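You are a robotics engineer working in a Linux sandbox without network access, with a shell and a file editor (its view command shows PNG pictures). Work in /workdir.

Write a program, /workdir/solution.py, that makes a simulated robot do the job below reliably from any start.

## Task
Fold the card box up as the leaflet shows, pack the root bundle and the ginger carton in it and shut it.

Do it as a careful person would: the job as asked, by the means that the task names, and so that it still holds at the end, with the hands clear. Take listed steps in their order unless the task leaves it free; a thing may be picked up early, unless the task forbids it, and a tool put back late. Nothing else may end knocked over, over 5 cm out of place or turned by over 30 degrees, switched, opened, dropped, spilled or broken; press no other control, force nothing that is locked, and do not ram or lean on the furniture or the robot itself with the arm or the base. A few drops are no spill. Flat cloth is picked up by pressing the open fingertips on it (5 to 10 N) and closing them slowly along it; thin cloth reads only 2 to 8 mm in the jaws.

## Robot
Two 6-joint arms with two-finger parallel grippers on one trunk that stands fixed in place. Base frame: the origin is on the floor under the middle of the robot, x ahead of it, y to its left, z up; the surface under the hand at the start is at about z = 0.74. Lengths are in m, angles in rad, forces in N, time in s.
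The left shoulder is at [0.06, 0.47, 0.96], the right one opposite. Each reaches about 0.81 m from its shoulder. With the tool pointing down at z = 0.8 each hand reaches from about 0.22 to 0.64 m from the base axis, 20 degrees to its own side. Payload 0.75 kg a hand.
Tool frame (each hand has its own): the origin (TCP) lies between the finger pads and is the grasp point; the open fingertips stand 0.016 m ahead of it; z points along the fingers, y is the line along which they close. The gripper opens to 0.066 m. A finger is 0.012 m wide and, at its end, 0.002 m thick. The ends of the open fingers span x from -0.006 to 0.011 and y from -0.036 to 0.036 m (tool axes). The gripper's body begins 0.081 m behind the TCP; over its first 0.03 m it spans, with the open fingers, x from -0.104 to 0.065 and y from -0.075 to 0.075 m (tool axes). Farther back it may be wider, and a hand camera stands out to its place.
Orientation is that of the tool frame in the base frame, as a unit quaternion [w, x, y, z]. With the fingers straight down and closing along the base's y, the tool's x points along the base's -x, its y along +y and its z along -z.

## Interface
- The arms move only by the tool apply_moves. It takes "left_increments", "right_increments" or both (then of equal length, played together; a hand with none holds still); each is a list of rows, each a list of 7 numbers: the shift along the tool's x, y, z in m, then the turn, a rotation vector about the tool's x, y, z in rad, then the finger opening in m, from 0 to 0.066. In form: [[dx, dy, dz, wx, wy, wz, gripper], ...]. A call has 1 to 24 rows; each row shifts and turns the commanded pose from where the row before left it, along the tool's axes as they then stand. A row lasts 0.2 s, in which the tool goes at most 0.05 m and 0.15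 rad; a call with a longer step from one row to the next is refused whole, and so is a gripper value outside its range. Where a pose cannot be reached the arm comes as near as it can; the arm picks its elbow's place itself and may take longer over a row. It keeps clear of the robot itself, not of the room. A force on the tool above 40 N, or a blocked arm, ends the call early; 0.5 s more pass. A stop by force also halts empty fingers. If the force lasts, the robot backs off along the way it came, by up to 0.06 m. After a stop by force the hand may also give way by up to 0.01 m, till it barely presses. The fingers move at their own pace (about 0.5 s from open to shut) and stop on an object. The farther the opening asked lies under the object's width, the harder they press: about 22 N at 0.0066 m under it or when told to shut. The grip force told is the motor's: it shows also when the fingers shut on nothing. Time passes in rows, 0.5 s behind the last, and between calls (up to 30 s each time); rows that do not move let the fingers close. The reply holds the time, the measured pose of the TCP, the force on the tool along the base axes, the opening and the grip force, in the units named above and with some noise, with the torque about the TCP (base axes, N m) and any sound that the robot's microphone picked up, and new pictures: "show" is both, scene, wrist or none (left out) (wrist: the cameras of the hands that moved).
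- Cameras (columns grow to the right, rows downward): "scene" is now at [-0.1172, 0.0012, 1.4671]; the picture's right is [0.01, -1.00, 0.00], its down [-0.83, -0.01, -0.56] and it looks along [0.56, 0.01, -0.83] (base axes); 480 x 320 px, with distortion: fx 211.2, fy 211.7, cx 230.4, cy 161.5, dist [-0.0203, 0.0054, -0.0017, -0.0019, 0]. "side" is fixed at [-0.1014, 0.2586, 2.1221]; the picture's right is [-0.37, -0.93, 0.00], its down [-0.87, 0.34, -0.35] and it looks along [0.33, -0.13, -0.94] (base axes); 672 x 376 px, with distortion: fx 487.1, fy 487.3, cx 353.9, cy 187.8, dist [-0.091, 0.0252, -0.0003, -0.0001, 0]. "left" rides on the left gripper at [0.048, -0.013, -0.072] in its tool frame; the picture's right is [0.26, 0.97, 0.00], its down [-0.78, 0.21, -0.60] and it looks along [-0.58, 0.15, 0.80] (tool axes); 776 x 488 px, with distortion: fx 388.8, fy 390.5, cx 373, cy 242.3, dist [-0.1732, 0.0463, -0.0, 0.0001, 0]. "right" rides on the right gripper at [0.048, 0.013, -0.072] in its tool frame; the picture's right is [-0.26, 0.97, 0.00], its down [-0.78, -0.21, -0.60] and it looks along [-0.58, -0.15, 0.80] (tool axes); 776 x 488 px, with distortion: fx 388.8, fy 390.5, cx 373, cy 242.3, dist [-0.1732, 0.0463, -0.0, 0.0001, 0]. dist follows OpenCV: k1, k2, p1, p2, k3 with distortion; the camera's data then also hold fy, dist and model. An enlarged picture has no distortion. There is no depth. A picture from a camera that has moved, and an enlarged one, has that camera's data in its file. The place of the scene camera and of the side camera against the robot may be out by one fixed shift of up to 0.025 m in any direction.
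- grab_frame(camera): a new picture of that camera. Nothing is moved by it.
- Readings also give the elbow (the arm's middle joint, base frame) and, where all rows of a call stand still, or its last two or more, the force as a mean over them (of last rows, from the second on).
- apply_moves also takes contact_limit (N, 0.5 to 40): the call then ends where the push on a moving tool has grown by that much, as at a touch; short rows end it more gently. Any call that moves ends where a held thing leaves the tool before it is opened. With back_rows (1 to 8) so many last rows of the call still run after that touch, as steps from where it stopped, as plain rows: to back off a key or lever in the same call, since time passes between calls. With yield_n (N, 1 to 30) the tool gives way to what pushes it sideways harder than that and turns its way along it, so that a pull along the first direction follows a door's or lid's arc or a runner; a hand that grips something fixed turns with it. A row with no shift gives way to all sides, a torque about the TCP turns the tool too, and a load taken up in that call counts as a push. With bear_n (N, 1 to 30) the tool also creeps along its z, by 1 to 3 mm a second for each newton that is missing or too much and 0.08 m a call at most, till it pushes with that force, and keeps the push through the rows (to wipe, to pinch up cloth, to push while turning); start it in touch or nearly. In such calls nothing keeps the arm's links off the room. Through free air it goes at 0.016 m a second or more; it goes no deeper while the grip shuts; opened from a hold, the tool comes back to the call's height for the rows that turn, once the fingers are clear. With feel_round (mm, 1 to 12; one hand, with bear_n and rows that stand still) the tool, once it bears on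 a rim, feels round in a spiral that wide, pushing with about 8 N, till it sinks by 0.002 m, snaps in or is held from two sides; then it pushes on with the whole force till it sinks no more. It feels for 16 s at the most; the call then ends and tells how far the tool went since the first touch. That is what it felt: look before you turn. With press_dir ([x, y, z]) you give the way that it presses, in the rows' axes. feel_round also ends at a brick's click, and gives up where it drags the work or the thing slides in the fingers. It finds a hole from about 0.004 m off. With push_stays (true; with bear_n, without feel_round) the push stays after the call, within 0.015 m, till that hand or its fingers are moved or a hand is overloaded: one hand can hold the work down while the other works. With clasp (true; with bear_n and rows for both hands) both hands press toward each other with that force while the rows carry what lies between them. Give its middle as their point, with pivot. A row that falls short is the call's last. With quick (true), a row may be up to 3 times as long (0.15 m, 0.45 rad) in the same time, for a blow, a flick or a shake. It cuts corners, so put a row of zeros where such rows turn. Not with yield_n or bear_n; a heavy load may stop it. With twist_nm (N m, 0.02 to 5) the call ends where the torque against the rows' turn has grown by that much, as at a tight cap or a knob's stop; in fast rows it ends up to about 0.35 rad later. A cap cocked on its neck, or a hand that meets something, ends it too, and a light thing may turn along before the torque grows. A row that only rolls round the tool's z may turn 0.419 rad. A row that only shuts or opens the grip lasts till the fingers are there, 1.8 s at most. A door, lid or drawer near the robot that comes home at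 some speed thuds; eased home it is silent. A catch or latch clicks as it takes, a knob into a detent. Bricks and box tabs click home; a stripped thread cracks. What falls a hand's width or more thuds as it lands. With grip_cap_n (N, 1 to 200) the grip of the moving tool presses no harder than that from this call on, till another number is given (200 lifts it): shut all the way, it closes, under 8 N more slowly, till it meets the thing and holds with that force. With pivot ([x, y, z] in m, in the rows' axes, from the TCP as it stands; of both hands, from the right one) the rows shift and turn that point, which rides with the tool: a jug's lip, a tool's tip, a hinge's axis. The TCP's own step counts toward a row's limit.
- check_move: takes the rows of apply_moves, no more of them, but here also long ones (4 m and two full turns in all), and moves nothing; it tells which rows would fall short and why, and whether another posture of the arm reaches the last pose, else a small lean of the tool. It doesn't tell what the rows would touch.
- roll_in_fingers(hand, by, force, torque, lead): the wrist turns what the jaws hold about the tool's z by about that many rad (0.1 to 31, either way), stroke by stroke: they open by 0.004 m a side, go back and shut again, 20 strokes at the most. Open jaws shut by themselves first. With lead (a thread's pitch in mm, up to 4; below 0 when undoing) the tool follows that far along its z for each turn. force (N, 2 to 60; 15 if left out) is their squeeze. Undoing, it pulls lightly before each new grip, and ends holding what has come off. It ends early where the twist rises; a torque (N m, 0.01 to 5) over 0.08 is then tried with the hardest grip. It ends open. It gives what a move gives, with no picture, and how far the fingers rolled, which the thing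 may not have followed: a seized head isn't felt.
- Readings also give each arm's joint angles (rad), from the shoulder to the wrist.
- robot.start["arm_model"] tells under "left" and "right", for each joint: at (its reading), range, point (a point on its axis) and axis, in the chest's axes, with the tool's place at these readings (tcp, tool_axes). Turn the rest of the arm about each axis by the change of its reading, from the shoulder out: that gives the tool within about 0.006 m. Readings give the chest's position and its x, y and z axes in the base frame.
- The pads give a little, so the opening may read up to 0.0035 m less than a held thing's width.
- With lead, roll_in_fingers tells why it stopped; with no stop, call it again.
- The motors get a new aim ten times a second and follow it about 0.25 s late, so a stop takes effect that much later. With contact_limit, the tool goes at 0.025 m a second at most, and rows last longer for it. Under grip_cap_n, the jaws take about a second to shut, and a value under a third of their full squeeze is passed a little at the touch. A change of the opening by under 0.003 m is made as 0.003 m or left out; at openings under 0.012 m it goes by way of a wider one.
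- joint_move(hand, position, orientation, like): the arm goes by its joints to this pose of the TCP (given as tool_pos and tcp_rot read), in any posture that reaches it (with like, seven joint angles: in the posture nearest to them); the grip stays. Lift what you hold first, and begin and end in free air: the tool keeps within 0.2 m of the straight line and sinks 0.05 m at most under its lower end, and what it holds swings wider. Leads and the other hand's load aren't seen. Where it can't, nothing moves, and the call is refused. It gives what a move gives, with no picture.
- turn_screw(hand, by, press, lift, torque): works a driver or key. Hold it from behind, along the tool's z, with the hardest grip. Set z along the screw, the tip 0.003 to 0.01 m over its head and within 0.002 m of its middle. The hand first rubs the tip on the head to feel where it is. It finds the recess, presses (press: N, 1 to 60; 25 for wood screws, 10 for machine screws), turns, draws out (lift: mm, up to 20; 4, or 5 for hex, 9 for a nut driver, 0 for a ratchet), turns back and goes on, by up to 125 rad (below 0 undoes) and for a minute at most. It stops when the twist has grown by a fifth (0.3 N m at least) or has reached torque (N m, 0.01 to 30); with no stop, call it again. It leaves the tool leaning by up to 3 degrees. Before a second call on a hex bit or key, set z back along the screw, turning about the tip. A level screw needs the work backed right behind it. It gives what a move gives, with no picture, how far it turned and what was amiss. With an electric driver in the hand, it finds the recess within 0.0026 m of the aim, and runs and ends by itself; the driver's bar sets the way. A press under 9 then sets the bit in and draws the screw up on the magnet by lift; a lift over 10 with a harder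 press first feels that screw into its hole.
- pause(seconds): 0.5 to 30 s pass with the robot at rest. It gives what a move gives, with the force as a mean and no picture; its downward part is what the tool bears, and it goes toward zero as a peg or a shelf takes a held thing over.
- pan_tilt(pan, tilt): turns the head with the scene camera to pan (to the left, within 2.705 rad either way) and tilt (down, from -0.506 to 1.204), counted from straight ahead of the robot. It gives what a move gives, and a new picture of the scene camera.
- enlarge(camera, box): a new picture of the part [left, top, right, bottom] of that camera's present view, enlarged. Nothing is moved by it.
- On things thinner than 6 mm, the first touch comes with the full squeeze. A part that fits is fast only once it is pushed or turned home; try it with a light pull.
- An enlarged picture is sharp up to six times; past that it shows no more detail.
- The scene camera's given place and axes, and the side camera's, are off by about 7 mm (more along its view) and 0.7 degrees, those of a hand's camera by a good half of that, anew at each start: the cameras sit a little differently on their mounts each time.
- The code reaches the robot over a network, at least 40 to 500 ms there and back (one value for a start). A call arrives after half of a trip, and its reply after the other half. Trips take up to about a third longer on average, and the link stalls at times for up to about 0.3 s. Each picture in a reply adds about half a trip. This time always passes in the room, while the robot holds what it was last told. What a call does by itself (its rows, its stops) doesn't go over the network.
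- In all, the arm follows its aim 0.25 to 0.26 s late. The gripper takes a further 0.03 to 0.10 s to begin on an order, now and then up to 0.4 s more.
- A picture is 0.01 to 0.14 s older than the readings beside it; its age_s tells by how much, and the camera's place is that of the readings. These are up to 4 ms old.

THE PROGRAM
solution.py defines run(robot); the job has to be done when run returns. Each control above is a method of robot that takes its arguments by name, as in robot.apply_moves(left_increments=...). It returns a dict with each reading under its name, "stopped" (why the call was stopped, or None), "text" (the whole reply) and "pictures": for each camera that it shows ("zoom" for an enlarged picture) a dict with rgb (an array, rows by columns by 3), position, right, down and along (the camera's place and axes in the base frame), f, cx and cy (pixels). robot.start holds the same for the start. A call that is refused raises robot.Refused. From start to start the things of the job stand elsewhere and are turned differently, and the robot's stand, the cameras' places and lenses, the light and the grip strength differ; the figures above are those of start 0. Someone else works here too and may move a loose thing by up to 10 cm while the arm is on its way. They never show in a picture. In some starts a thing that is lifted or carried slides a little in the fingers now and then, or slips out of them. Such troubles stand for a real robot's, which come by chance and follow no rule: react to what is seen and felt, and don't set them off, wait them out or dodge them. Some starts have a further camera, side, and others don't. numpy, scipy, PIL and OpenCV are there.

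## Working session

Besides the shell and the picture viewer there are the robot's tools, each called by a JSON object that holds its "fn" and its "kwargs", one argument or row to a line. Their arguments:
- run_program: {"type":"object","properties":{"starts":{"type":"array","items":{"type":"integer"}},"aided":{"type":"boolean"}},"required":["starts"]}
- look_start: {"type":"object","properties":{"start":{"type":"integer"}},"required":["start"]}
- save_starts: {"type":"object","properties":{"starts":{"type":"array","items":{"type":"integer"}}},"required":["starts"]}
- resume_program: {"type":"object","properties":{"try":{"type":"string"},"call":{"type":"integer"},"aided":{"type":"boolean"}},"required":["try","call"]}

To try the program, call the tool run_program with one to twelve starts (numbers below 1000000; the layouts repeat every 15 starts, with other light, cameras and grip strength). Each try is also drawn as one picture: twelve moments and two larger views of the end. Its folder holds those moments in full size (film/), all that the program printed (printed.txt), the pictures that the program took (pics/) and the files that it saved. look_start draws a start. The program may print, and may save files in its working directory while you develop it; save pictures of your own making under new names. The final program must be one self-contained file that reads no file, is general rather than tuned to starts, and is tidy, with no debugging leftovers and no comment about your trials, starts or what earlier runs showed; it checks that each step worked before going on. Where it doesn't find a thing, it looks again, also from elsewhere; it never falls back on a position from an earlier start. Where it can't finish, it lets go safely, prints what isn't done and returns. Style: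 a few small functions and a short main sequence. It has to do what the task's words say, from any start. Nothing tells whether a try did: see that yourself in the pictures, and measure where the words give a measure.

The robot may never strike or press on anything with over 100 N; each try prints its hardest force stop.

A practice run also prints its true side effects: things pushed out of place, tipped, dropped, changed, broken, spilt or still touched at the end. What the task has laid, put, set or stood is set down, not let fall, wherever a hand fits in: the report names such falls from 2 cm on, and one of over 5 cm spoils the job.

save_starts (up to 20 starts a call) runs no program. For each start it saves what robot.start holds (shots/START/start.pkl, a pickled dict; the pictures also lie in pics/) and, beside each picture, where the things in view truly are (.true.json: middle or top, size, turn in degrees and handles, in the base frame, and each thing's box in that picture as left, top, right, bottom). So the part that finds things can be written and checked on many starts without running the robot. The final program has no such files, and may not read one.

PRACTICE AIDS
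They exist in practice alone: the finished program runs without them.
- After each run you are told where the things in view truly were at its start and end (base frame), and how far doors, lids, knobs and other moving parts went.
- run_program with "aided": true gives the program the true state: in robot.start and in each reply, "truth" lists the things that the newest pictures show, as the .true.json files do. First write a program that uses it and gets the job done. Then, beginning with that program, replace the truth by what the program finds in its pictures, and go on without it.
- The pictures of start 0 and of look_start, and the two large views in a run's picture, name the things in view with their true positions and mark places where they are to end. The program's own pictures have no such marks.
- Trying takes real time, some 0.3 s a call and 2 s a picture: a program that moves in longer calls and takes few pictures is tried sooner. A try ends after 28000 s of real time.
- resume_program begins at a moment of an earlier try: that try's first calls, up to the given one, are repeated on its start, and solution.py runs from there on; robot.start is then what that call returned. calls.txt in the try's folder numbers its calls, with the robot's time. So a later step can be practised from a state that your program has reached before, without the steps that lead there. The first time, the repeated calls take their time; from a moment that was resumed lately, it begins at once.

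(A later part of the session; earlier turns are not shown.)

{"fn": "run_program", "kwargs": {
  "starts": [15,17,19,20,21,22,24,25,26,28,29,38],
  "aided": true
}}

```text
start 15: the program ran to its end; ended at 1114 s after 499 calls; force stops 0; side effects: none; picture: runs/051_start15/film.png
truly, at the start (base frame, m): card box middle [0.341, -0.045, 0.741], turned -34.0 degrees; root bundle middle [0.417, 0.337, 0.751], turned -37.0 degrees; card box inside top [0.342, -0.043, 0.743], turned -34.0 degrees; ginger carton middle [0.377, -0.328, 0.75], turned -145.0 degrees; card box right front ear middle [0.366, -0.186, 0.741], turned to -0.0 degrees (shut 90.0, open 0.0); card box right side middle [0.424, -0.101, 0.741], turned to -0.0 degrees (shut 90.0, open 0.0); card box front wall middle [0.284, -0.128, 0.741], turned to -0.0 degrees (shut 90.0, open 0.0); card box wall top middle [0.269, -0.151, 0.741], turned to -0.0 degrees (shut 90.0, open 0.0); card box inner wall middle [0.253, -0.173, 0.741], turned to 0.0 degrees (shut 90.0, open 0.0); card box right back ear middle [0.48, -0.018, 0.741], turned to 0.0 degrees (shut 90.0, open 0.0); card box left front ear middle [0.2, -0.073, 0.741], turned to -0.0 degrees (shut 90.0, open 0.0); card box back wall middle [0.397, 0.039, 0.741], turned to -0.0 degrees (shut 90.0, open 0.0); card box left back ear middle [0.314, 0.095, 0.741], turned to 0.0 degrees (shut 90.0, open 0.0); card box left side middle [0.258, 0.012, 0.741], turned to -0.0 degrees (shut 90.0, open 0.0); card box left lid wing middle [0.378, 0.171, 0.741], turned to 0.0 degrees (shut 90.0, open 0.0); card box lid middle [0.451, 0.118, 0.741], turned to 0.0 degrees (shut 90.0, open 0.0)
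truly, at the end (base frame, m): card box middle [0.44, 0.005, 0.741], turned 91.0 degrees; root bundle middle [0.435, 0.038, 0.754], turned -1.0 degrees; card box inside top [0.438, 0.004, 0.743], turned 91.0 degrees; ginger carton middle [0.434, -0.026, 0.753], turned -179.0 degrees
truly, parts that move: card box right front ear turns from 90 (shut) to 0 (open) degrees: -0 at the start, -19.2 to 151.3 on the way, 89.6 at the end; card box right side turns from 90 (shut) to 0 (open) degrees: -0 at the start, -0 to 142.9 on the way, 89.9 at the end; card box front wall turns from 90 (shut) to 0 (open) degrees: -0 at the start, -0 to 90.9 on the way, 89.5 at the end; card box wall top turns from 90 (shut) to 0 (open) degrees: -0 at the start, -0 to 98.6 on the way, 80.5 at the end; card box inner wall turns from 90 (shut) to 0 (open) degrees: 0 at the start, 0 to 105.6 on the way, 98.5 at the end; card box right back ear turns from 90 (shut) to 0 (open) degrees: 0 at the start, -19.1 to 148.7 on the way, 90 at the end; card box left front ear turns from 90 (shut) to 0 (open) degrees: -0 at the start, -11.7 to 151.3 on the way, 89.6 at the end; card box back wall turns from 90 (shut) to 0 (open) degrees: -0 at the start, -1.8 to 90.5 on the way, 90.5 at the end
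Trouble: the item is not in the right hand
The box is folded, packed and shut.

start 17: the program ran to its end; ended at 1247 s after 483 calls; force stops 0; side effects: none; picture: runs/051_start17/film.png
truly, at the start (base frame, m): card box middle [0.499, 0.013, 0.741], turned 9.0 degrees; root bundle middle [0.47, 0.422, 0.751], turned -89.0 degrees; card box inside top [0.499, 0.015, 0.743], turned 9.0 degrees; ginger carton middle [0.331, -0.305, 0.75], turned 144.0 degrees; card box left lid wing middle [0.377, 0.195, 0.741], turned to 0.0 degrees (shut 90.0, open 0.0); card box lid middle [0.467, 0.207, 0.741], turned to 0.0 degrees (shut 90.0, open 0.0); card box lid flap middle [0.452, 0.296, 0.741], turned to 0.0 degrees (shut 90.0, open 0.0); card box left back ear middle [0.383, 0.096, 0.741], turned to 0.0 degrees (shut 90.0, open 0.0); card box back wall middle [0.482, 0.112, 0.741], turned to -0.0 degrees (shut 90.0, open 0.0); card box right lid wing middle [0.556, 0.224, 0.741], turned to 0.0 degrees (shut 90.0, open 0.0); card box left side middle [0.4, -0.003, 0.741], turned to -0.0 degrees (shut 90.0, open 0.0); card box right back ear middle [0.582, 0.128, 0.741], turned to 0.0 degrees (shut 90.0, open 0.0); card box right side middle [0.598, 0.029, 0.741], turned to -0.0 degrees (shut 90.0, open 0.0); card box left front ear middle [0.416, -0.104, 0.741], turned to -0.0 degrees (shut 90.0, open 0.0)
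truly, at the end (base frame, m): card box middle [0.439, -0.001, 0.741], turned 89.0 degrees; root bundle middle [0.435, 0.029, 0.754], turned -2.0 degrees; card box inside top [0.438, -0.001, 0.743], turned 89.0 degrees; ginger carton middle [0.429, -0.035, 0.753], turned 179.0 degrees
truly, parts that move: card box left lid wing turns from 90 (shut) to 0 (open) degrees: 0 at the start, -0.1 to 105.4 on the way, 87.8 at the end; card box lid turns from 90 (shut) to 0 (open) degrees: 0 at the start, -1.5 to 92.7 on the way, 92.7 at the end; card box lid flap turns from 90 (shut) to 0 (open) degrees: 0 at the start, 0 to 172 on the way, 103.3 at the end; card box left back ear turns from 90 (shut) to 0 (open) degrees: 0 at the start, -17.4 to 148.5 on the way, 90 at the end; card box back wall turns from 90 (shut) to 0 (open) degrees: -0 at the start, -2.7 to 90.5 on the way, 90.5 at the end; card box right lid wing turns from 90 (shut) to 0 (open) degrees: 0 at the start, 0 to 111.6 on the way, 87.8 at the end; card box left side turns from 90 (shut) to 0 (open) degrees: -0 at the start, -0 to 142.3 on the way, 89.5 at the end; card box right back ear turns from 90 (shut) to 0 (open) degrees: 0 at the start, -21.5 to 147.8 on the way, 90 at the end
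The box is folded, packed and shut.

start 19: the program ran to its end; ended at 1114 s after 517 calls; force stops 0; side effects: none; picture: runs/051_start19/film.png
truly, at the start (base frame, m): card box middle [0.39, -0.046, 0.741], turned 149.0 degrees; root bundle middle [0.448, 0.33, 0.751], turned -25.0 degrees; card box inside top [0.39, -0.047, 0.743], turned 149.0 degrees; ginger carton middle [0.389, -0.373, 0.75], turned 39.0 degrees; card box left lid wing middle [0.364, -0.263, 0.741], turned to 0.0 degrees (shut 90.0, open 0.0); card box lid middle [0.289, -0.214, 0.741], turned to 0.0 degrees (shut 90.0, open 0.0); card box left back ear middle [0.424, -0.184, 0.741], turned to 0.0 degrees (shut 90.0, open 0.0); card box back wall middle [0.338, -0.132, 0.741], turned to -0.0 degrees (shut 90.0, open 0.0); card box lid flap middle [0.242, -0.291, 0.741], turned to 0.0 degrees (shut 90.0, open 0.0); card box right lid wing middle [0.21, -0.169, 0.741], turned to 0.0 degrees (shut 90.0, open 0.0); card box right back ear middle [0.253, -0.079, 0.741], turned to 0.0 degrees (shut 90.0, open 0.0); card box left side middle [0.477, -0.098, 0.741], turned to -0.0 degrees (shut 90.0, open 0.0); card box right front ear middle [0.358, 0.094, 0.741], turned to -0.0 degrees (shut 90.0, open 0.0); card box right side middle [0.304, 0.006, 0.741], turned to -0.0 degrees (shut 90.0, open 0.0); card box front wall middle [0.443, 0.04, 0.741], turned to -0.0 degrees (shut 90.0, open 0.0); card box wall top middle [0.457, 0.064, 0.741], turned to -0.0 degrees (shut 90.0, open 0.0)
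truly, at the end (base frame, m): card box middle [0.442, -0.005, 0.741], turned 89.0 degrees; root bundle middle [0.437, 0.026, 0.754], turned -2.0 degrees; card box inside top [0.44, -0.005, 0.743], turned 89.0 degrees; ginger carton middle [0.436, -0.036, 0.753], turned 2.0 degrees
truly, parts that move: card box left lid wing turns from 90 (shut) to 0 (open) degrees: 0 at the start, 0 to 97.5 on the way, 87.7 at the end; card box lid turns from 90 (shut) to 0 (open) degrees: 0 at the start, -1.2 to 91.1 on the way, 91.1 at the end; card box left back ear turns from 90 (shut) to 0 (open) degrees: 0 at the start, -12.3 to 146.9 on the way, 90 at the end; card box back wall turns from 90 (shut) to 0 (open) degrees: -0 at the start, -2.3 to 90.5 on the way, 90.5 at the end; card box lid flap turns from 90 (shut) to 0 (open) degrees: 0 at the start, 0 to 171.1 on the way, 102.5 at the end; card box right lid wing turns from 90 (shut) to 0 (open) degrees: 0 at the start, -0.1 to 100.8 on the way, 87.7 at the end; card box right back ear turns from 90 (shut) to 0 (open) degrees: 0 at the start, -24.4 to 148.8 on the way, 90 at the end; card box left side turns from 90 (shut) to 0 (open) degrees: -0 at the start, -0 to 140.4 on the way, 89.3 at the end
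Trouble: the item is not in the left hand
The box is folded, packed and shut.

start 20: the program ran to its end; ended at 1014 s after 473 calls; force stops 0; side effects: none; picture: runs/051_start20/film.png
truly, at the start (base frame, m): card box middle [0.347, 0.075, 0.741], turned -6.0 degrees; root bundle middle [0.423, 0.53, 0.751], turned -148.0 degrees; card box inside top [0.347, 0.077, 0.743], turned -6.0 degrees; ginger carton middle [0.361, -0.216, 0.75], turned -127.0 degrees; card box front wall middle [0.337, -0.025, 0.741], turned to -0.0 degrees (shut 90.0, open 0.0); card box left front ear middle [0.237, -0.017, 0.741], turned to -0.0 degrees (shut 90.0, open 0.0); card box wall top middle [0.335, -0.053, 0.741], turned to -0.0 degrees (shut 90.0, open 0.0); card box inner wall middle [0.332, -0.08, 0.741], turned to 0.0 degrees (shut 90.0, open 0.0); card box left side middle [0.247, 0.085, 0.741], turned to -0.0 degrees (shut 90.0, open 0.0); card box lid flap middle [0.376, 0.361, 0.741], turned to 0.0 degrees (shut 90.0, open 0.0); card box lid middle [0.367, 0.27, 0.741], turned to 0.0 degrees (shut 90.0, open 0.0); card box right front ear middle [0.437, -0.037, 0.741], turned to -0.0 degrees (shut 90.0, open 0.0); card box left lid wing middle [0.277, 0.282, 0.741], turned to 0.0 degrees (shut 90.0, open 0.0); card box right lid wing middle [0.457, 0.264, 0.741], turned to 0.0 degrees (shut 90.0, open 0.0); card box right side middle [0.448, 0.065, 0.741], turned to -0.0 degrees (shut 90.0, open 0.0); card box back wall middle [0.357, 0.175, 0.741], turned to -0.0 degrees (shut 90.0, open 0.0)
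truly, at the end (base frame, m): card box middle [0.441, 0.001, 0.741], turned 91.0 degrees; root bundle middle [0.437, 0.031, 0.754], turned 0.0 degrees; card box inside top [0.44, 0.001, 0.743], turned 91.0 degrees; ginger carton middle [0.43, -0.036, 0.753], turned -177.0 degrees
truly, parts that move: card box front wall turns from 90 (shut) to 0 (open) degrees: -0 at the start, -1 to 90.9 on the way, 89.5 at the end; card box left front ear turns from 90 (shut) to 0 (open) degrees: -0 at the start, -18.5 to 148.8 on the way, 89.6 at the end; card box wall top turns from 90 (shut) to 0 (open) degrees: -0 at the start, -0.3 to 98.6 on the way, 81.1 at the end; card box inner wall turns from 90 (shut) to 0 (open) degrees: 0 at the start, -0.5 to 108.5 on the way, 97.9 at the end; card box left side turns from 90 (shut) to 0 (open) degrees: -0 at the start, -0 to 142.7 on the way, 89.3 at the end; card box lid flap turns from 90 (shut) to 0 (open) degrees: 0 at the start, 0 to 170.9 on the way, 102.4 at the end; card box lid turns from 90 (shut) to 0 (open) degrees: 0 at the start, -1.3 to 91.5 on the way, 91.5 at the end; card box right front ear turns from 90 (shut) to 0 (open) degrees: -0 at the start, -20.1 to 147 on the way, 89.6 at the end
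The box is folded, packed and shut.

start 21: the program ran to its end; ended at 1106 s after 447 calls; force stops 0; side effects: none; picture: runs/051_start21/film.png
truly, at the start (base frame, m): card box middle [0.327, 0.07, 0.741], turned -150.0 degrees; root bundle middle [0.342, 0.496, 0.751], turned -3.0 degrees; card box inside top [0.328, 0.068, 0.743], turned -150.0 degrees; ginger carton middle [0.462, -0.283, 0.75], turned 165.0 degrees; card box left front ear middle [0.363, 0.209, 0.741], turned to -0.0 degrees (shut 90.0, open 0.0); card box inner wall middle [0.249, 0.204, 0.741], turned to 0.0 degrees (shut 90.0, open 0.0); card box wall top middle [0.263, 0.18, 0.741], turned to -0.0 degrees (shut 90.0, open 0.0); card box front wall middle [0.277, 0.157, 0.741], turned to -0.0 degrees (shut 90.0, open 0.0); card box right back ear middle [0.291, -0.068, 0.741], turned to 0.0 degrees (shut 90.0, open 0.0); card box left side middle [0.414, 0.12, 0.741], turned to -0.0 degrees (shut 90.0, open 0.0); card box right side middle [0.24, 0.019, 0.741], turned to -0.0 degrees (shut 90.0, open 0.0); card box back wall middle [0.378, -0.018, 0.741], turned to -0.0 degrees (shut 90.0, open 0.0); card box right lid wing middle [0.349, -0.148, 0.741], turned to 0.0 degrees (shut 90.0, open 0.0); box leaflet middle [0.643, 0.408, 0.873], turned -93.0 degrees; card box lid middle [0.426, -0.1, 0.741], turned to 0.0 degrees (shut 90.0, open 0.0); card box right front ear middle [0.189, 0.108, 0.741], turned to -0.0 degrees (shut 90.0, open 0.0)
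truly, at the end (base frame, m): card box middle [0.444, -0.001, 0.741], turned 90.0 degrees; root bundle middle [0.439, 0.03, 0.754], turned 0.0 degrees; card box inside top [0.442, -0.001, 0.743], turned 90.0 degrees; ginger carton middle [0.434, -0.034, 0.753], turned 180.0 degrees; box leaflet middle [0.643, 0.408, 0.873], turned -93.0 degrees
truly, parts that move: card box left front ear turns from 90 (shut) to 0 (open) degrees: -0 at the start, -17.5 to 150.9 on the way, 89.6 at the end; card box inner wall turns from 90 (shut) to 0 (open) degrees: 0 at the start, 0 to 110.2 on the way, 98.2 at the end; card box wall top turns from 90 (shut) to 0 (open) degrees: -0 at the start, -0 to 98.9 on the way, 80.9 at the end; card box front wall turns from 90 (shut) to 0 (open) degrees: -0 at the start, -0 to 90.8 on the way, 89.5 at the end; card box right back ear turns from 90 (shut) to 0 (open) degrees: 0 at the start, -19.9 to 147.7 on the way, 89.9 at the end; card box left side turns from 90 (shut) to 0 (open) degrees: -0 at the start, -0 to 142.3 on the way, 89.2 at the end; card box right side turns from 90 (shut) to 0 (open) degrees: -0 at the start, -0 to 143.2 on the way, 89.6 at the end; card box back wall turns from 90 (shut) to 0 (open) degrees: -0 at the start, -2.5 to 90.5 on the way, 90.4 at the end
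The box is folded, packed and shut.

start 22: the program ran to its end; ended at 1205 s after 518 calls; force stops 0; side effects: none; picture: runs/051_start22/film.png
truly, at the start (base frame, m): card box middle [0.378, 0.09, 0.741], turned -145.0 degrees; root bundle middle [0.434, 0.338, 0.751], turned 115.0 degrees; card box inside top [0.379, 0.088, 0.743], turned -145.0 degrees; ginger carton middle [0.38, -0.385, 0.75], turned 174.0 degrees; card box right back ear middle [0.354, -0.05, 0.741], turned to 0.0 degrees (shut 90.0, open 0.0); card box left front ear middle [0.401, 0.231, 0.741], turned to -0.0 degrees (shut 90.0, open 0.0); card box front wall middle [0.32, 0.172, 0.741], turned to -0.0 degrees (shut 90.0, open 0.0); card box right lid wing middle [0.42, -0.125, 0.741], turned to 0.0 degrees (shut 90.0, open 0.0); card box wall top middle [0.304, 0.194, 0.741], turned to -0.0 degrees (shut 90.0, open 0.0); card box inner wall middle [0.289, 0.216, 0.741], turned to 0.0 degrees (shut 90.0, open 0.0); card box left side middle [0.461, 0.148, 0.741], turned to -0.0 degrees (shut 90.0, open 0.0); card box right side middle [0.296, 0.031, 0.741], turned to -0.0 degrees (shut 90.0, open 0.0); card box back wall middle [0.437, 0.007, 0.741], turned to -0.0 degrees (shut 90.0, open 0.0); card box lid middle [0.492, -0.071, 0.741], turned to 0.0 degrees (shut 90.0, open 0.0); card box right front ear middle [0.237, 0.115, 0.741], turned to -0.0 degrees (shut 90.0, open 0.0); card box lid flap middle [0.544, -0.145, 0.741], turned to 0.0 degrees (shut 90.0, open 0.0)
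truly, at the end (base frame, m): card box middle [0.43, -0.001, 0.741], turned 91.0 degrees; root bundle middle [0.421, 0.031, 0.754], turned -179.0 degrees; card box inside top [0.428, -0.001, 0.743], turned 91.0 degrees; ginger carton middle [0.422, -0.03, 0.753], turned -179.0 degrees
truly, parts that move: card box right back ear turns from 90 (shut) to 0 (open) degrees: 0 at the start, -22.4 to 147.5 on the way, 90 at the end; card box left front ear turns from 90 (shut) to 0 (open) degrees: -0 at the start, -8.5 to 151.9 on the way, 89.6 at the end; card box front wall turns from 90 (shut) to 0 (open) degrees: -0 at the start, -0.1 to 90.8 on the way, 89.5 at the end; card box right lid wing turns from 90 (shut) to 0 (open) degrees: 0 at the start, -0.1 to 111.3 on the way, 87.8 at the end; card box wall top turns from 90 (shut) to 0 (open) degrees: -0 at the start, -0 to 98.5 on the way, 81.5 at the end; card box inner wall turns from 90 (shut) to 0 (open) degrees: 0 at the start, 0 to 109.9 on the way, 97.5 at the end; card box left side turns from 90 (shut) to 0 (open) degrees: -0 at the start, -0 to 138.6 on the way, 89.5 at the end; card box right side turns from 90 (shut) to 0 (open) degrees: -0 at the start, -0 to 144.1 on the way, 89.5 at the end
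The side- stands at only 4 degrees.
Trouble: the item is not in the right hand
The box is folded, packed and shut.

start 24: the program ran to its end; ended at 998 s after 473 calls; force stops 0; side effects: none; picture: runs/051_start24/film.png
truly, at the start (base frame, m): card box middle [0.373, -0.105, 0.741], turned -125.0 degrees; root bundle middle [0.403, 0.124, 0.751], turned 165.0 degrees; card box inside top [0.375, -0.106, 0.743], turned -125.0 degrees; ginger carton middle [0.374, -0.375, 0.75], turned -88.0 degrees; card box right lid wing middle [0.483, -0.295, 0.741], turned to 0.0 degrees (shut 90.0, open 0.0); card box right back ear middle [0.397, -0.245, 0.741], turned to 0.0 degrees (shut 90.0, open 0.0); card box left front ear middle [0.348, 0.036, 0.741], turned to -0.0 degrees (shut 90.0, open 0.0); card box lid middle [0.533, -0.219, 0.741], turned to 0.0 degrees (shut 90.0, open 0.0); card box back wall middle [0.456, -0.164, 0.741], turned to -0.0 degrees (shut 90.0, open 0.0); card box left side middle [0.432, -0.023, 0.741], turned to -0.0 degrees (shut 90.0, open 0.0); card box right side middle [0.315, -0.188, 0.741], turned to -0.0 degrees (shut 90.0, open 0.0); card box wall top middle [0.269, -0.031, 0.741], turned to -0.0 degrees (shut 90.0, open 0.0); card box front wall middle [0.291, -0.047, 0.741], turned to -0.0 degrees (shut 90.0, open 0.0); card box inner wall middle [0.247, -0.015, 0.741], turned to 0.0 degrees (shut 90.0, open 0.0); card box lid flap middle [0.607, -0.272, 0.741], turned to 0.0 degrees (shut 90.0, open 0.0); card box left lid wing middle [0.588, -0.148, 0.741], turned to 0.0 degrees (shut 90.0, open 0.0)
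truly, at the end (base frame, m): card box middle [0.435, -0.003, 0.741], turned 89.0 degrees; root bundle middle [0.431, 0.026, 0.754], turned 178.0 degrees; card box inside top [0.433, -0.003, 0.743], turned 89.0 degrees; ginger carton middle [0.426, -0.037, 0.753], turned 179.0 degrees
truly, parts that move: card box right lid wing turns from 90 (shut) to 0 (open) degrees: 0 at the start, 0 to 99.3 on the way, 87.7 at the end; card box right back ear turns from 90 (shut) to 0 (open) degrees: 0 at the start, -22.6 to 147.4 on the way, 90 at the end; card box left front ear turns from 90 (shut) to 0 (open) degrees: -0 at the start, -17.7 to 151.6 on the way, 89.6 at the end; card box lid turns from 90 (shut) to 0 (open) degrees: 0 at the start, -0.3 to 90.1 on the way, 90.1 at the end; card box back wall turns from 90 (shut) to 0 (open) degrees: -0 at the start, -1.2 to 90.5 on the way, 90.5 at the end; card box left side turns from 90 (shut) to 0 (open) degrees: -0 at the start, -0 to 142.4 on the way, 89.2 at the end; card box right side turns from 90 (shut) to 0 (open) degrees: -0 at the start, -0 to 144.2 on the way, 89.2 at the end; card box wall top turns from 90 (shut) to 0 (open) degrees: -0 at the start, -0 to 98.9 on the way, 82.3 at the end
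The box is folded, packed and shut.

start 25: the program ran to its end; ended at 1070 s after 489 calls; force stops 0; side effects: none; picture: runs/051_start25/film.png
truly, at the start (base frame, m): card box middle [0.457, -0.029, 0.741], turned -163.0 degrees; root bundle middle [0.342, 0.324, 0.751], turned 21.0 degrees; card box inside top [0.457, -0.031, 0.743], turned -163.0 degrees; ginger carton middle [0.592, -0.373, 0.75], turned 58.0 degrees; card box inner wall middle [0.411, 0.119, 0.741], turned to 0.0 degrees (shut 90.0, open 0.0); card box wall top middle [0.419, 0.093, 0.741], turned to -0.0 degrees (shut 90.0, open 0.0); card box front wall middle [0.427, 0.067, 0.741], turned to -0.0 degrees (shut 90.0, open 0.0); card box right front ear middle [0.33, 0.038, 0.741], turned to -0.0 degrees (shut 90.0, open 0.0); card box left front ear middle [0.522, 0.099, 0.741], turned to -0.0 degrees (shut 90.0, open 0.0); card box right side middle [0.361, -0.059, 0.741], turned to -0.0 degrees (shut 90.0, open 0.0); card box left side middle [0.553, 0.001, 0.741], turned to -0.0 degrees (shut 90.0, open 0.0); card box back wall middle [0.487, -0.125, 0.741], turned to -0.0 degrees (shut 90.0, open 0.0); card box right back ear middle [0.391, -0.155, 0.741], turned to 0.0 degrees (shut 90.0, open 0.0); box leaflet middle [0.687, 0.42, 0.873], turned -80.0 degrees; card box left back ear middle [0.583, -0.095, 0.741], turned to 0.0 degrees (shut 90.0, open 0.0)
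truly, at the end (base frame, m): card box middle [0.443, -0.002, 0.741], turned 90.0 degrees; root bundle middle [0.437, 0.028, 0.754], turned 0.0 degrees; card box inside top [0.441, -0.002, 0.743], turned 90.0 degrees; ginger carton middle [0.434, -0.035, 0.753], turned 1.0 degrees
truly, parts that move: card box inner wall turns from 90 (shut) to 0 (open) degrees: 0 at the start, 0 to 108.6 on the way, 97.6 at the end; card box wall top turns from 90 (shut) to 0 (open) degrees: -0 at the start, -0.3 to 98.7 on the way, 81.5 at the end; card box front wall turns from 90 (shut) to 0 (open) degrees: -0 at the start, -0 to 90.9 on the way, 89.5 at the end; card box right front ear turns from 90 (shut) to 0 (open) degrees: -0 at the start, -18.5 to 150.1 on the way, 89.6 at the end; card box left front ear turns from 90 (shut) to 0 (open) degrees: -0 at the start, -13.7 to 152 on the way, 89.6 at the end; card box right side turns from 90 (shut) to 0 (open) degrees: -0 at the start, -0.1 to 142.7 on the way, 90 at the end; card box left side turns from 90 (shut) to 0 (open) degrees: -0 at the start, -0 to 141.1 on the way, 89.5 at the end; card box back wall turns from 90 (shut) to 0 (open) degrees: -0 at the start, -1.4 to 90.5 on the way, 90.4 at the end
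The box is folded, packed and shut.

start 26: the program ran to its end; ended at 1076 s after 501 calls; force stops 0; side effects: none; picture: runs/051_start26/film.png
truly, at the start (base frame, m): card box middle [0.377, 0.064, 0.741], turned 26.0 degrees; root bundle middle [0.38, 0.434, 0.751], turned -105.0 degrees; card box inside top [0.376, 0.066, 0.743], turned 26.0 degrees; ginger carton middle [0.513, -0.336, 0.75], turned -149.0 degrees; card box lid middle [0.292, 0.241, 0.741], turned to 0.0 degrees (shut 90.0, open 0.0); card box right lid wing middle [0.372, 0.283, 0.741], turned to 0.0 degrees (shut 90.0, open 0.0); card box back wall middle [0.333, 0.155, 0.741], turned to -0.0 degrees (shut 90.0, open 0.0); card box right back ear middle [0.424, 0.198, 0.741], turned to 0.0 degrees (shut 90.0, open 0.0); card box lid flap middle [0.252, 0.323, 0.741], turned to 0.0 degrees (shut 90.0, open 0.0); card box left lid wing middle [0.209, 0.205, 0.741], turned to 0.0 degrees (shut 90.0, open 0.0); card box left front ear middle [0.331, -0.072, 0.741], turned to -0.0 degrees (shut 90.0, open 0.0); card box left side middle [0.286, 0.021, 0.741], turned to -0.0 degrees (shut 90.0, open 0.0); card box left back ear middle [0.243, 0.111, 0.741], turned to 0.0 degrees (shut 90.0, open 0.0); card box right side middle [0.468, 0.108, 0.741], turned to -0.0 degrees (shut 90.0, open 0.0); card box front wall middle [0.421, -0.026, 0.741], turned to -0.0 degrees (shut 90.0, open 0.0); card box wall top middle [0.433, -0.051, 0.741], turned to -0.0 degrees (shut 90.0, open 0.0)
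truly, at the end (base frame, m): card box middle [0.441, -0.002, 0.741], turned 91.0 degrees; root bundle middle [0.438, 0.027, 0.754], turned -179.0 degrees; card box inside top [0.439, -0.002, 0.743], turned 91.0 degrees; ginger carton middle [0.432, -0.04, 0.753], turned -177.0 degrees; box leaflet middle [0.606, 0.383, 0.873], turned -89.0 degrees
truly, parts that move: card box lid turns from 90 (shut) to 0 (open) degrees: 0 at the start, -0.9 to 91 on the way, 91 at the end; card box right lid wing turns from 90 (shut) to 0 (open) degrees: 0 at the start, 0 to 111.1 on the way, 87.7 at the end; card box back wall turns from 90 (shut) to 0 (open) degrees: -0 at the start, -2 to 90.5 on the way, 90.5 at the end; card box right back ear turns from 90 (shut) to 0 (open) degrees: 0 at the start, -18.1 to 148.5 on the way, 89.9 at the end; card box lid flap turns from 90 (shut) to 0 (open) degrees: 0 at the start, 0 to 172 on the way, 103.3 at the end; card box left lid wing turns from 90 (shut) to 0 (open) degrees: 0 at the start, -0.1 to 96.2 on the way, 87.7 at the end; card box left front ear turns from 90 (shut) to 0 (open) degrees: -0 at the start, -15 to 151.8 on the way, 89.6 at the end; card box left side turns from 90 (shut) to 0 (open) degrees: -0 at the start, -0 to 141.7 on the way, 89.3 at the end
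Trouble: the item is not in the right hand
The box is folded, packed and shut.

start 28: the program ran to its end; ended at 997 s after 465 calls; force stops 0; side effects: none; picture: runs/051_start28/film.png
truly, at the start (base frame, m): card box middle [0.285, 0.094, 0.741], turned -97.0 degrees; root bundle middle [0.488, 0.332, 0.751], turned 52.0 degrees; card box inside top [0.287, 0.093, 0.743], turned -97.0 degrees; ginger carton middle [0.369, -0.083, 0.75], turned -7.0 degrees; card box right side middle [0.273, -0.006, 0.741], turned to -0.0 degrees (shut 90.0, open 0.0); card box left side middle [0.297, 0.194, 0.741], turned to -0.0 degrees (shut 90.0, open 0.0); card box right back ear middle [0.373, -0.018, 0.741], turned to 0.0 degrees (shut 90.0, open 0.0); card box left back ear middle [0.397, 0.181, 0.741], turned to 0.0 degrees (shut 90.0, open 0.0); card box right front ear middle [0.172, 0.006, 0.741], turned to -0.0 degrees (shut 90.0, open 0.0); card box back wall middle [0.385, 0.082, 0.741], turned to -0.0 degrees (shut 90.0, open 0.0); card box front wall middle [0.185, 0.106, 0.741], turned to -0.0 degrees (shut 90.0, open 0.0); card box left front ear middle [0.196, 0.206, 0.741], turned to -0.0 degrees (shut 90.0, open 0.0); card box right lid wing middle [0.472, -0.02, 0.741], turned to 0.0 degrees (shut 90.0, open 0.0); card box left lid wing middle [0.494, 0.16, 0.741], turned to 0.0 degrees (shut 90.0, open 0.0); card box lid middle [0.48, 0.07, 0.741], turned to 0.0 degrees (shut 90.0, open 0.0); box leaflet middle [0.706, 0.438, 0.873], turned -90.0 degrees
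truly, at the end (base frame, m): card box middle [0.431, -0.006, 0.741], turned 89.0 degrees; root bundle middle [0.425, 0.026, 0.754], turned -1.0 degrees; card box inside top [0.43, -0.006, 0.743], turned 89.0 degrees; ginger carton middle [0.421, -0.036, 0.753], turned -1.0 degrees
truly, parts that move: card box right side turns from 90 (shut) to 0 (open) degrees: -0 at the start, -0.2 to 143 on the way, 89.3 at the end; card box left side turns from 90 (shut) to 0 (open) degrees: -0 at the start, -0.1 to 139.8 on the way, 89.2 at the end; card box right back ear turns from 90 (shut) to 0 (open) degrees: 0 at the start, -19.3 to 147.7 on the way, 89.9 at the end; card box left back ear turns from 90 (shut) to 0 (open) degrees: 0 at the start, -10.9 to 151.7 on the way, 89.9 at the end; card box right front ear turns from 90 (shut) to 0 (open) degrees: -0 at the start, -19.3 to 151.1 on the way, 89.6 at the end; card box back wall turns from 90 (shut) to 0 (open) degrees: -0 at the start, -2.7 to 90.5 on the way, 90.4 at the end; card box front wall turns from 90 (shut) to 0 (open) degrees: -0 at the start, -0 to 90.9 on the way, 89.5 at the end; card box left front ear turns from 90 (shut) to 0 (open) degrees: -0 at the start, -11 to 151.6 on the way, 89.6 at the end
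The box is folded, packed and shut.

start 29: the program ran to its end; ended at 1076 s after 486 calls; force stops 0; side effects: none; picture: runs/051_start29/film.png
truly, at the start (base frame, m): card box middle [0.401, 0.038, 0.741], turned 8.0 degrees; root bundle middle [0.316, 0.432, 0.751], turned -160.0 degrees; card box inside top [0.401, 0.039, 0.743], turned 8.0 degrees; ginger carton middle [0.449, -0.339, 0.75], turned -29.0 degrees; card box lid flap middle [0.361, 0.322, 0.741], turned to 0.0 degrees (shut 90.0, open 0.0); card box right lid wing middle [0.462, 0.248, 0.741], turned to 0.0 degrees (shut 90.0, open 0.0); card box lid middle [0.374, 0.232, 0.741], turned to 0.0 degrees (shut 90.0, open 0.0); box leaflet middle [0.6, 0.38, 0.873], turned -81.0 degrees; card box left lid wing middle [0.284, 0.222, 0.741], turned to 0.0 degrees (shut 90.0, open 0.0); card box back wall middle [0.387, 0.137, 0.741], turned to -0.0 degrees (shut 90.0, open 0.0); card box right back ear middle [0.487, 0.151, 0.741], turned to 0.0 degrees (shut 90.0, open 0.0); card box left back ear middle [0.288, 0.123, 0.741], turned to 0.0 degrees (shut 90.0, open 0.0); card box left front ear middle [0.316, -0.078, 0.741], turned to -0.0 degrees (shut 90.0, open 0.0); card box left side middle [0.302, 0.023, 0.741], turned to -0.0 degrees (shut 90.0, open 0.0); card box right side middle [0.501, 0.052, 0.741], turned to -0.0 degrees (shut 90.0, open 0.0); card box front wall middle [0.416, -0.062, 0.741], turned to -0.0 degrees (shut 90.0, open 0.0)
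truly, at the end (base frame, m): card box middle [0.435, 0.003, 0.741], turned 90.0 degrees; root bundle middle [0.432, 0.033, 0.754], turned -1.0 degrees; card box inside top [0.433, 0.003, 0.743], turned 90.0 degrees; ginger carton middle [0.428, -0.028, 0.753], turned 1.0 degrees; box leaflet middle [0.6, 0.38, 0.873], turned -81.0 degrees
truly, parts that move: card box lid flap turns from 90 (shut) to 0 (open) degrees: 0 at the start, 0 to 172 on the way, 103.1 at the end; card box right lid wing turns from 90 (shut) to 0 (open) degrees: 0 at the start, 0 to 101.4 on the way, 87.7 at the end; card box lid turns from 90 (shut) to 0 (open) degrees: 0 at the start, -1.5 to 91.1 on the way, 91.1 at the end; card box left lid wing turns from 90 (shut) to 0 (open) degrees: 0 at the start, -0.1 to 97.4 on the way, 87.7 at the end; card box back wall turns from 90 (shut) to 0 (open) degrees: -0 at the start, -2.6 to 90.5 on the way, 90.5 at the end; card box right back ear turns from 90 (shut) to 0 (open) degrees: 0 at the start, -24.8 to 148.7 on the way, 90 at the end; card box left back ear turns from 90 (shut) to 0 (open) degrees: 0 at the start, -15.3 to 148.8 on the way, 90 at the end; card box left front ear turns from 90 (shut) to 0 (open) degrees: -0 at the start, -15.4 to 148.4 on the way, 89.6 at the end
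Trouble: the item is not in the left hand
The box is folded, packed and shut.

start 38: the program ran to its end; ended at 986 s after 464 calls; force stops 0; side effects: none; picture: runs/051_start38/film.png
truly, at the start (base frame, m): card box middle [0.403, 0.006, 0.741], turned -164.0 degrees; root bundle middle [0.356, 0.323, 0.751], turned -51.0 degrees; card box inside top [0.403, 0.004, 0.743], turned -164.0 degrees; ginger carton middle [0.388, -0.432, 0.75], turned 76.0 degrees; card box front wall middle [0.375, 0.103, 0.741], turned to -0.0 degrees (shut 90.0, open 0.0); card box wall top middle [0.367, 0.129, 0.741], turned to -0.0 degrees (shut 90.0, open 0.0); card box inner wall middle [0.36, 0.155, 0.741], turned to 0.0 degrees (shut 90.0, open 0.0); card box right front ear middle [0.278, 0.076, 0.741], turned to -0.0 degrees (shut 90.0, open 0.0); card box right side middle [0.306, -0.022, 0.741], turned to -0.0 degrees (shut 90.0, open 0.0); card box left front ear middle [0.471, 0.132, 0.741], turned to -0.0 degrees (shut 90.0, open 0.0); card box left side middle [0.5, 0.034, 0.741], turned to -0.0 degrees (shut 90.0, open 0.0); card box back wall middle [0.431, -0.091, 0.741], turned to -0.0 degrees (shut 90.0, open 0.0); card box right back ear middle [0.334, -0.118, 0.741], turned to 0.0 degrees (shut 90.0, open 0.0); card box left back ear middle [0.527, -0.063, 0.741], turned to 0.0 degrees (shut 90.0, open 0.0); card box right lid wing middle [0.371, -0.211, 0.741], turned to 0.0 degrees (shut 90.0, open 0.0); card box lid middle [0.457, -0.183, 0.741], turned to 0.0 degrees (shut 90.0, open 0.0)
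truly, at the end (base frame, m): card box middle [0.448, -0.001, 0.741], turned 91.0 degrees; root bundle middle [0.44, 0.032, 0.754], turned -1.0 degrees; card box inside top [0.447, -0.001, 0.743], turned 91.0 degrees; ginger carton middle [0.435, -0.031, 0.753], turned 6.0 degrees
truly, parts that move: card box front wall turns from 90 (shut) to 0 (open) degrees: -0 at the start, -0.3 to 90.8 on the way, 89.5 at the end; card box wall top turns from 90 (shut) to 0 (open) degrees: -0 at the start, -0 to 98.8 on the way, 80.5 at the end; card box inner wall turns from 90 (shut) to 0 (open) degrees: 0 at the start, 0 to 109.4 on the way, 98.6 at the end; card box right front ear turns from 90 (shut) to 0 (open) degrees: -0 at the start, -20.1 to 149.6 on the way, 89.6 at the end; card box right side turns from 90 (shut) to 0 (open) degrees: -0 at the start, -0 to 143.2 on the way, 89.5 at the end; card box left front ear turns from 90 (shut) to 0 (open) degrees: -0 at the start, -17.5 to 150.8 on the way, 89.6 at the end; card box left side turns from 90 (shut) to 0 (open) degrees: -0 at the start, -0 to 142.3 on the way, 89.5 at the end; card box back wall turns from 90 (shut) to 0 (open) degrees: -0 at the start, -1.5 to 90.5 on the way, 90.5 at the end
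The box is folded, packed and shut.
```

```bash
cd /workdir; ls dev runs | head -100; cat dev/b.sh; cat dev/l.sh; wc -l dev/[a-h]_*.py
```

```text
dev:
a_base.py
b.sh
b_rig.py
bak
c_vis.py
d1.py
d_box.py
dbg.py
dry.py
e0.py
e1.py
e10.py
e11.py
e12.py
e13.py
e14.py
e15.py
e16.py
e17.py
e18.py
e19.py
e2.py
e20.py
e21.py
e22.py
e23.py
e24.py
e25.py
e25d.py
e26.py
e27.py
e3.py
e4.py
e5.py
e6.py
e7.py
e8.py
e9.py
e_see.py
f_place.py
g_fold.py
geom.py
h_front.py
h_items.py
h_lid.py
h_steps.py
kfit.py
l.sh
lib.py
lib0.py
lk.py
mask_left.png
mask_right.png
mk.sh
mont.py
off.py
old_f_place.txt
old_g_fold.txt
opt.py
p.sh
pnp.py
pnp14.pkl
poses.json
rect.py
sub.py
t1.py
t2.py
t3.py
t4.py
t5.py
t6.py
t7.py
t8.py
v1
vis0.py

runs:
002_start14
003_start14
004_start13
005_start14
006_start3
007_start3
008_start3
009_start3
010_start3
011_start3
012_start3
013_start3
014_start3
015_start3
016_start8
017_start8
018_start8
019_start8
020_start8
021_start8
022_start8
023_start8
#!/bin/bash
cd /workdir; cat dev/[a-h]_*.py dev/dbg.py dev/$1.py > solution.py; python3 -m py_compile solution.py
#!/bin/bash
# l.sh RUN : key events of each try of a run
for d in /workdir/runs/$1*; do echo "=== $(basename $d)"; grep "LOOK.*BAD\|Trouble\|STOPPED\|^The \|Stopped\|^calib\|OFF\|Error" $d/log.txt | grep -v "stopped in row . (left hand): the held thing" | cut -c1-${2:-150}; done
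  116 dev/a_base.py
  256 dev/b_rig.py
  265 dev/c_vis.py
   79 dev/d_box.py
  272 dev/e_see.py
   97 dev/f_place.py
  137 dev/g_fold.py
  157 dev/h_front.py
  144 dev/h_items.py
   65 dev/h_lid.py
  202 dev/h_steps.py
 1790 total
```

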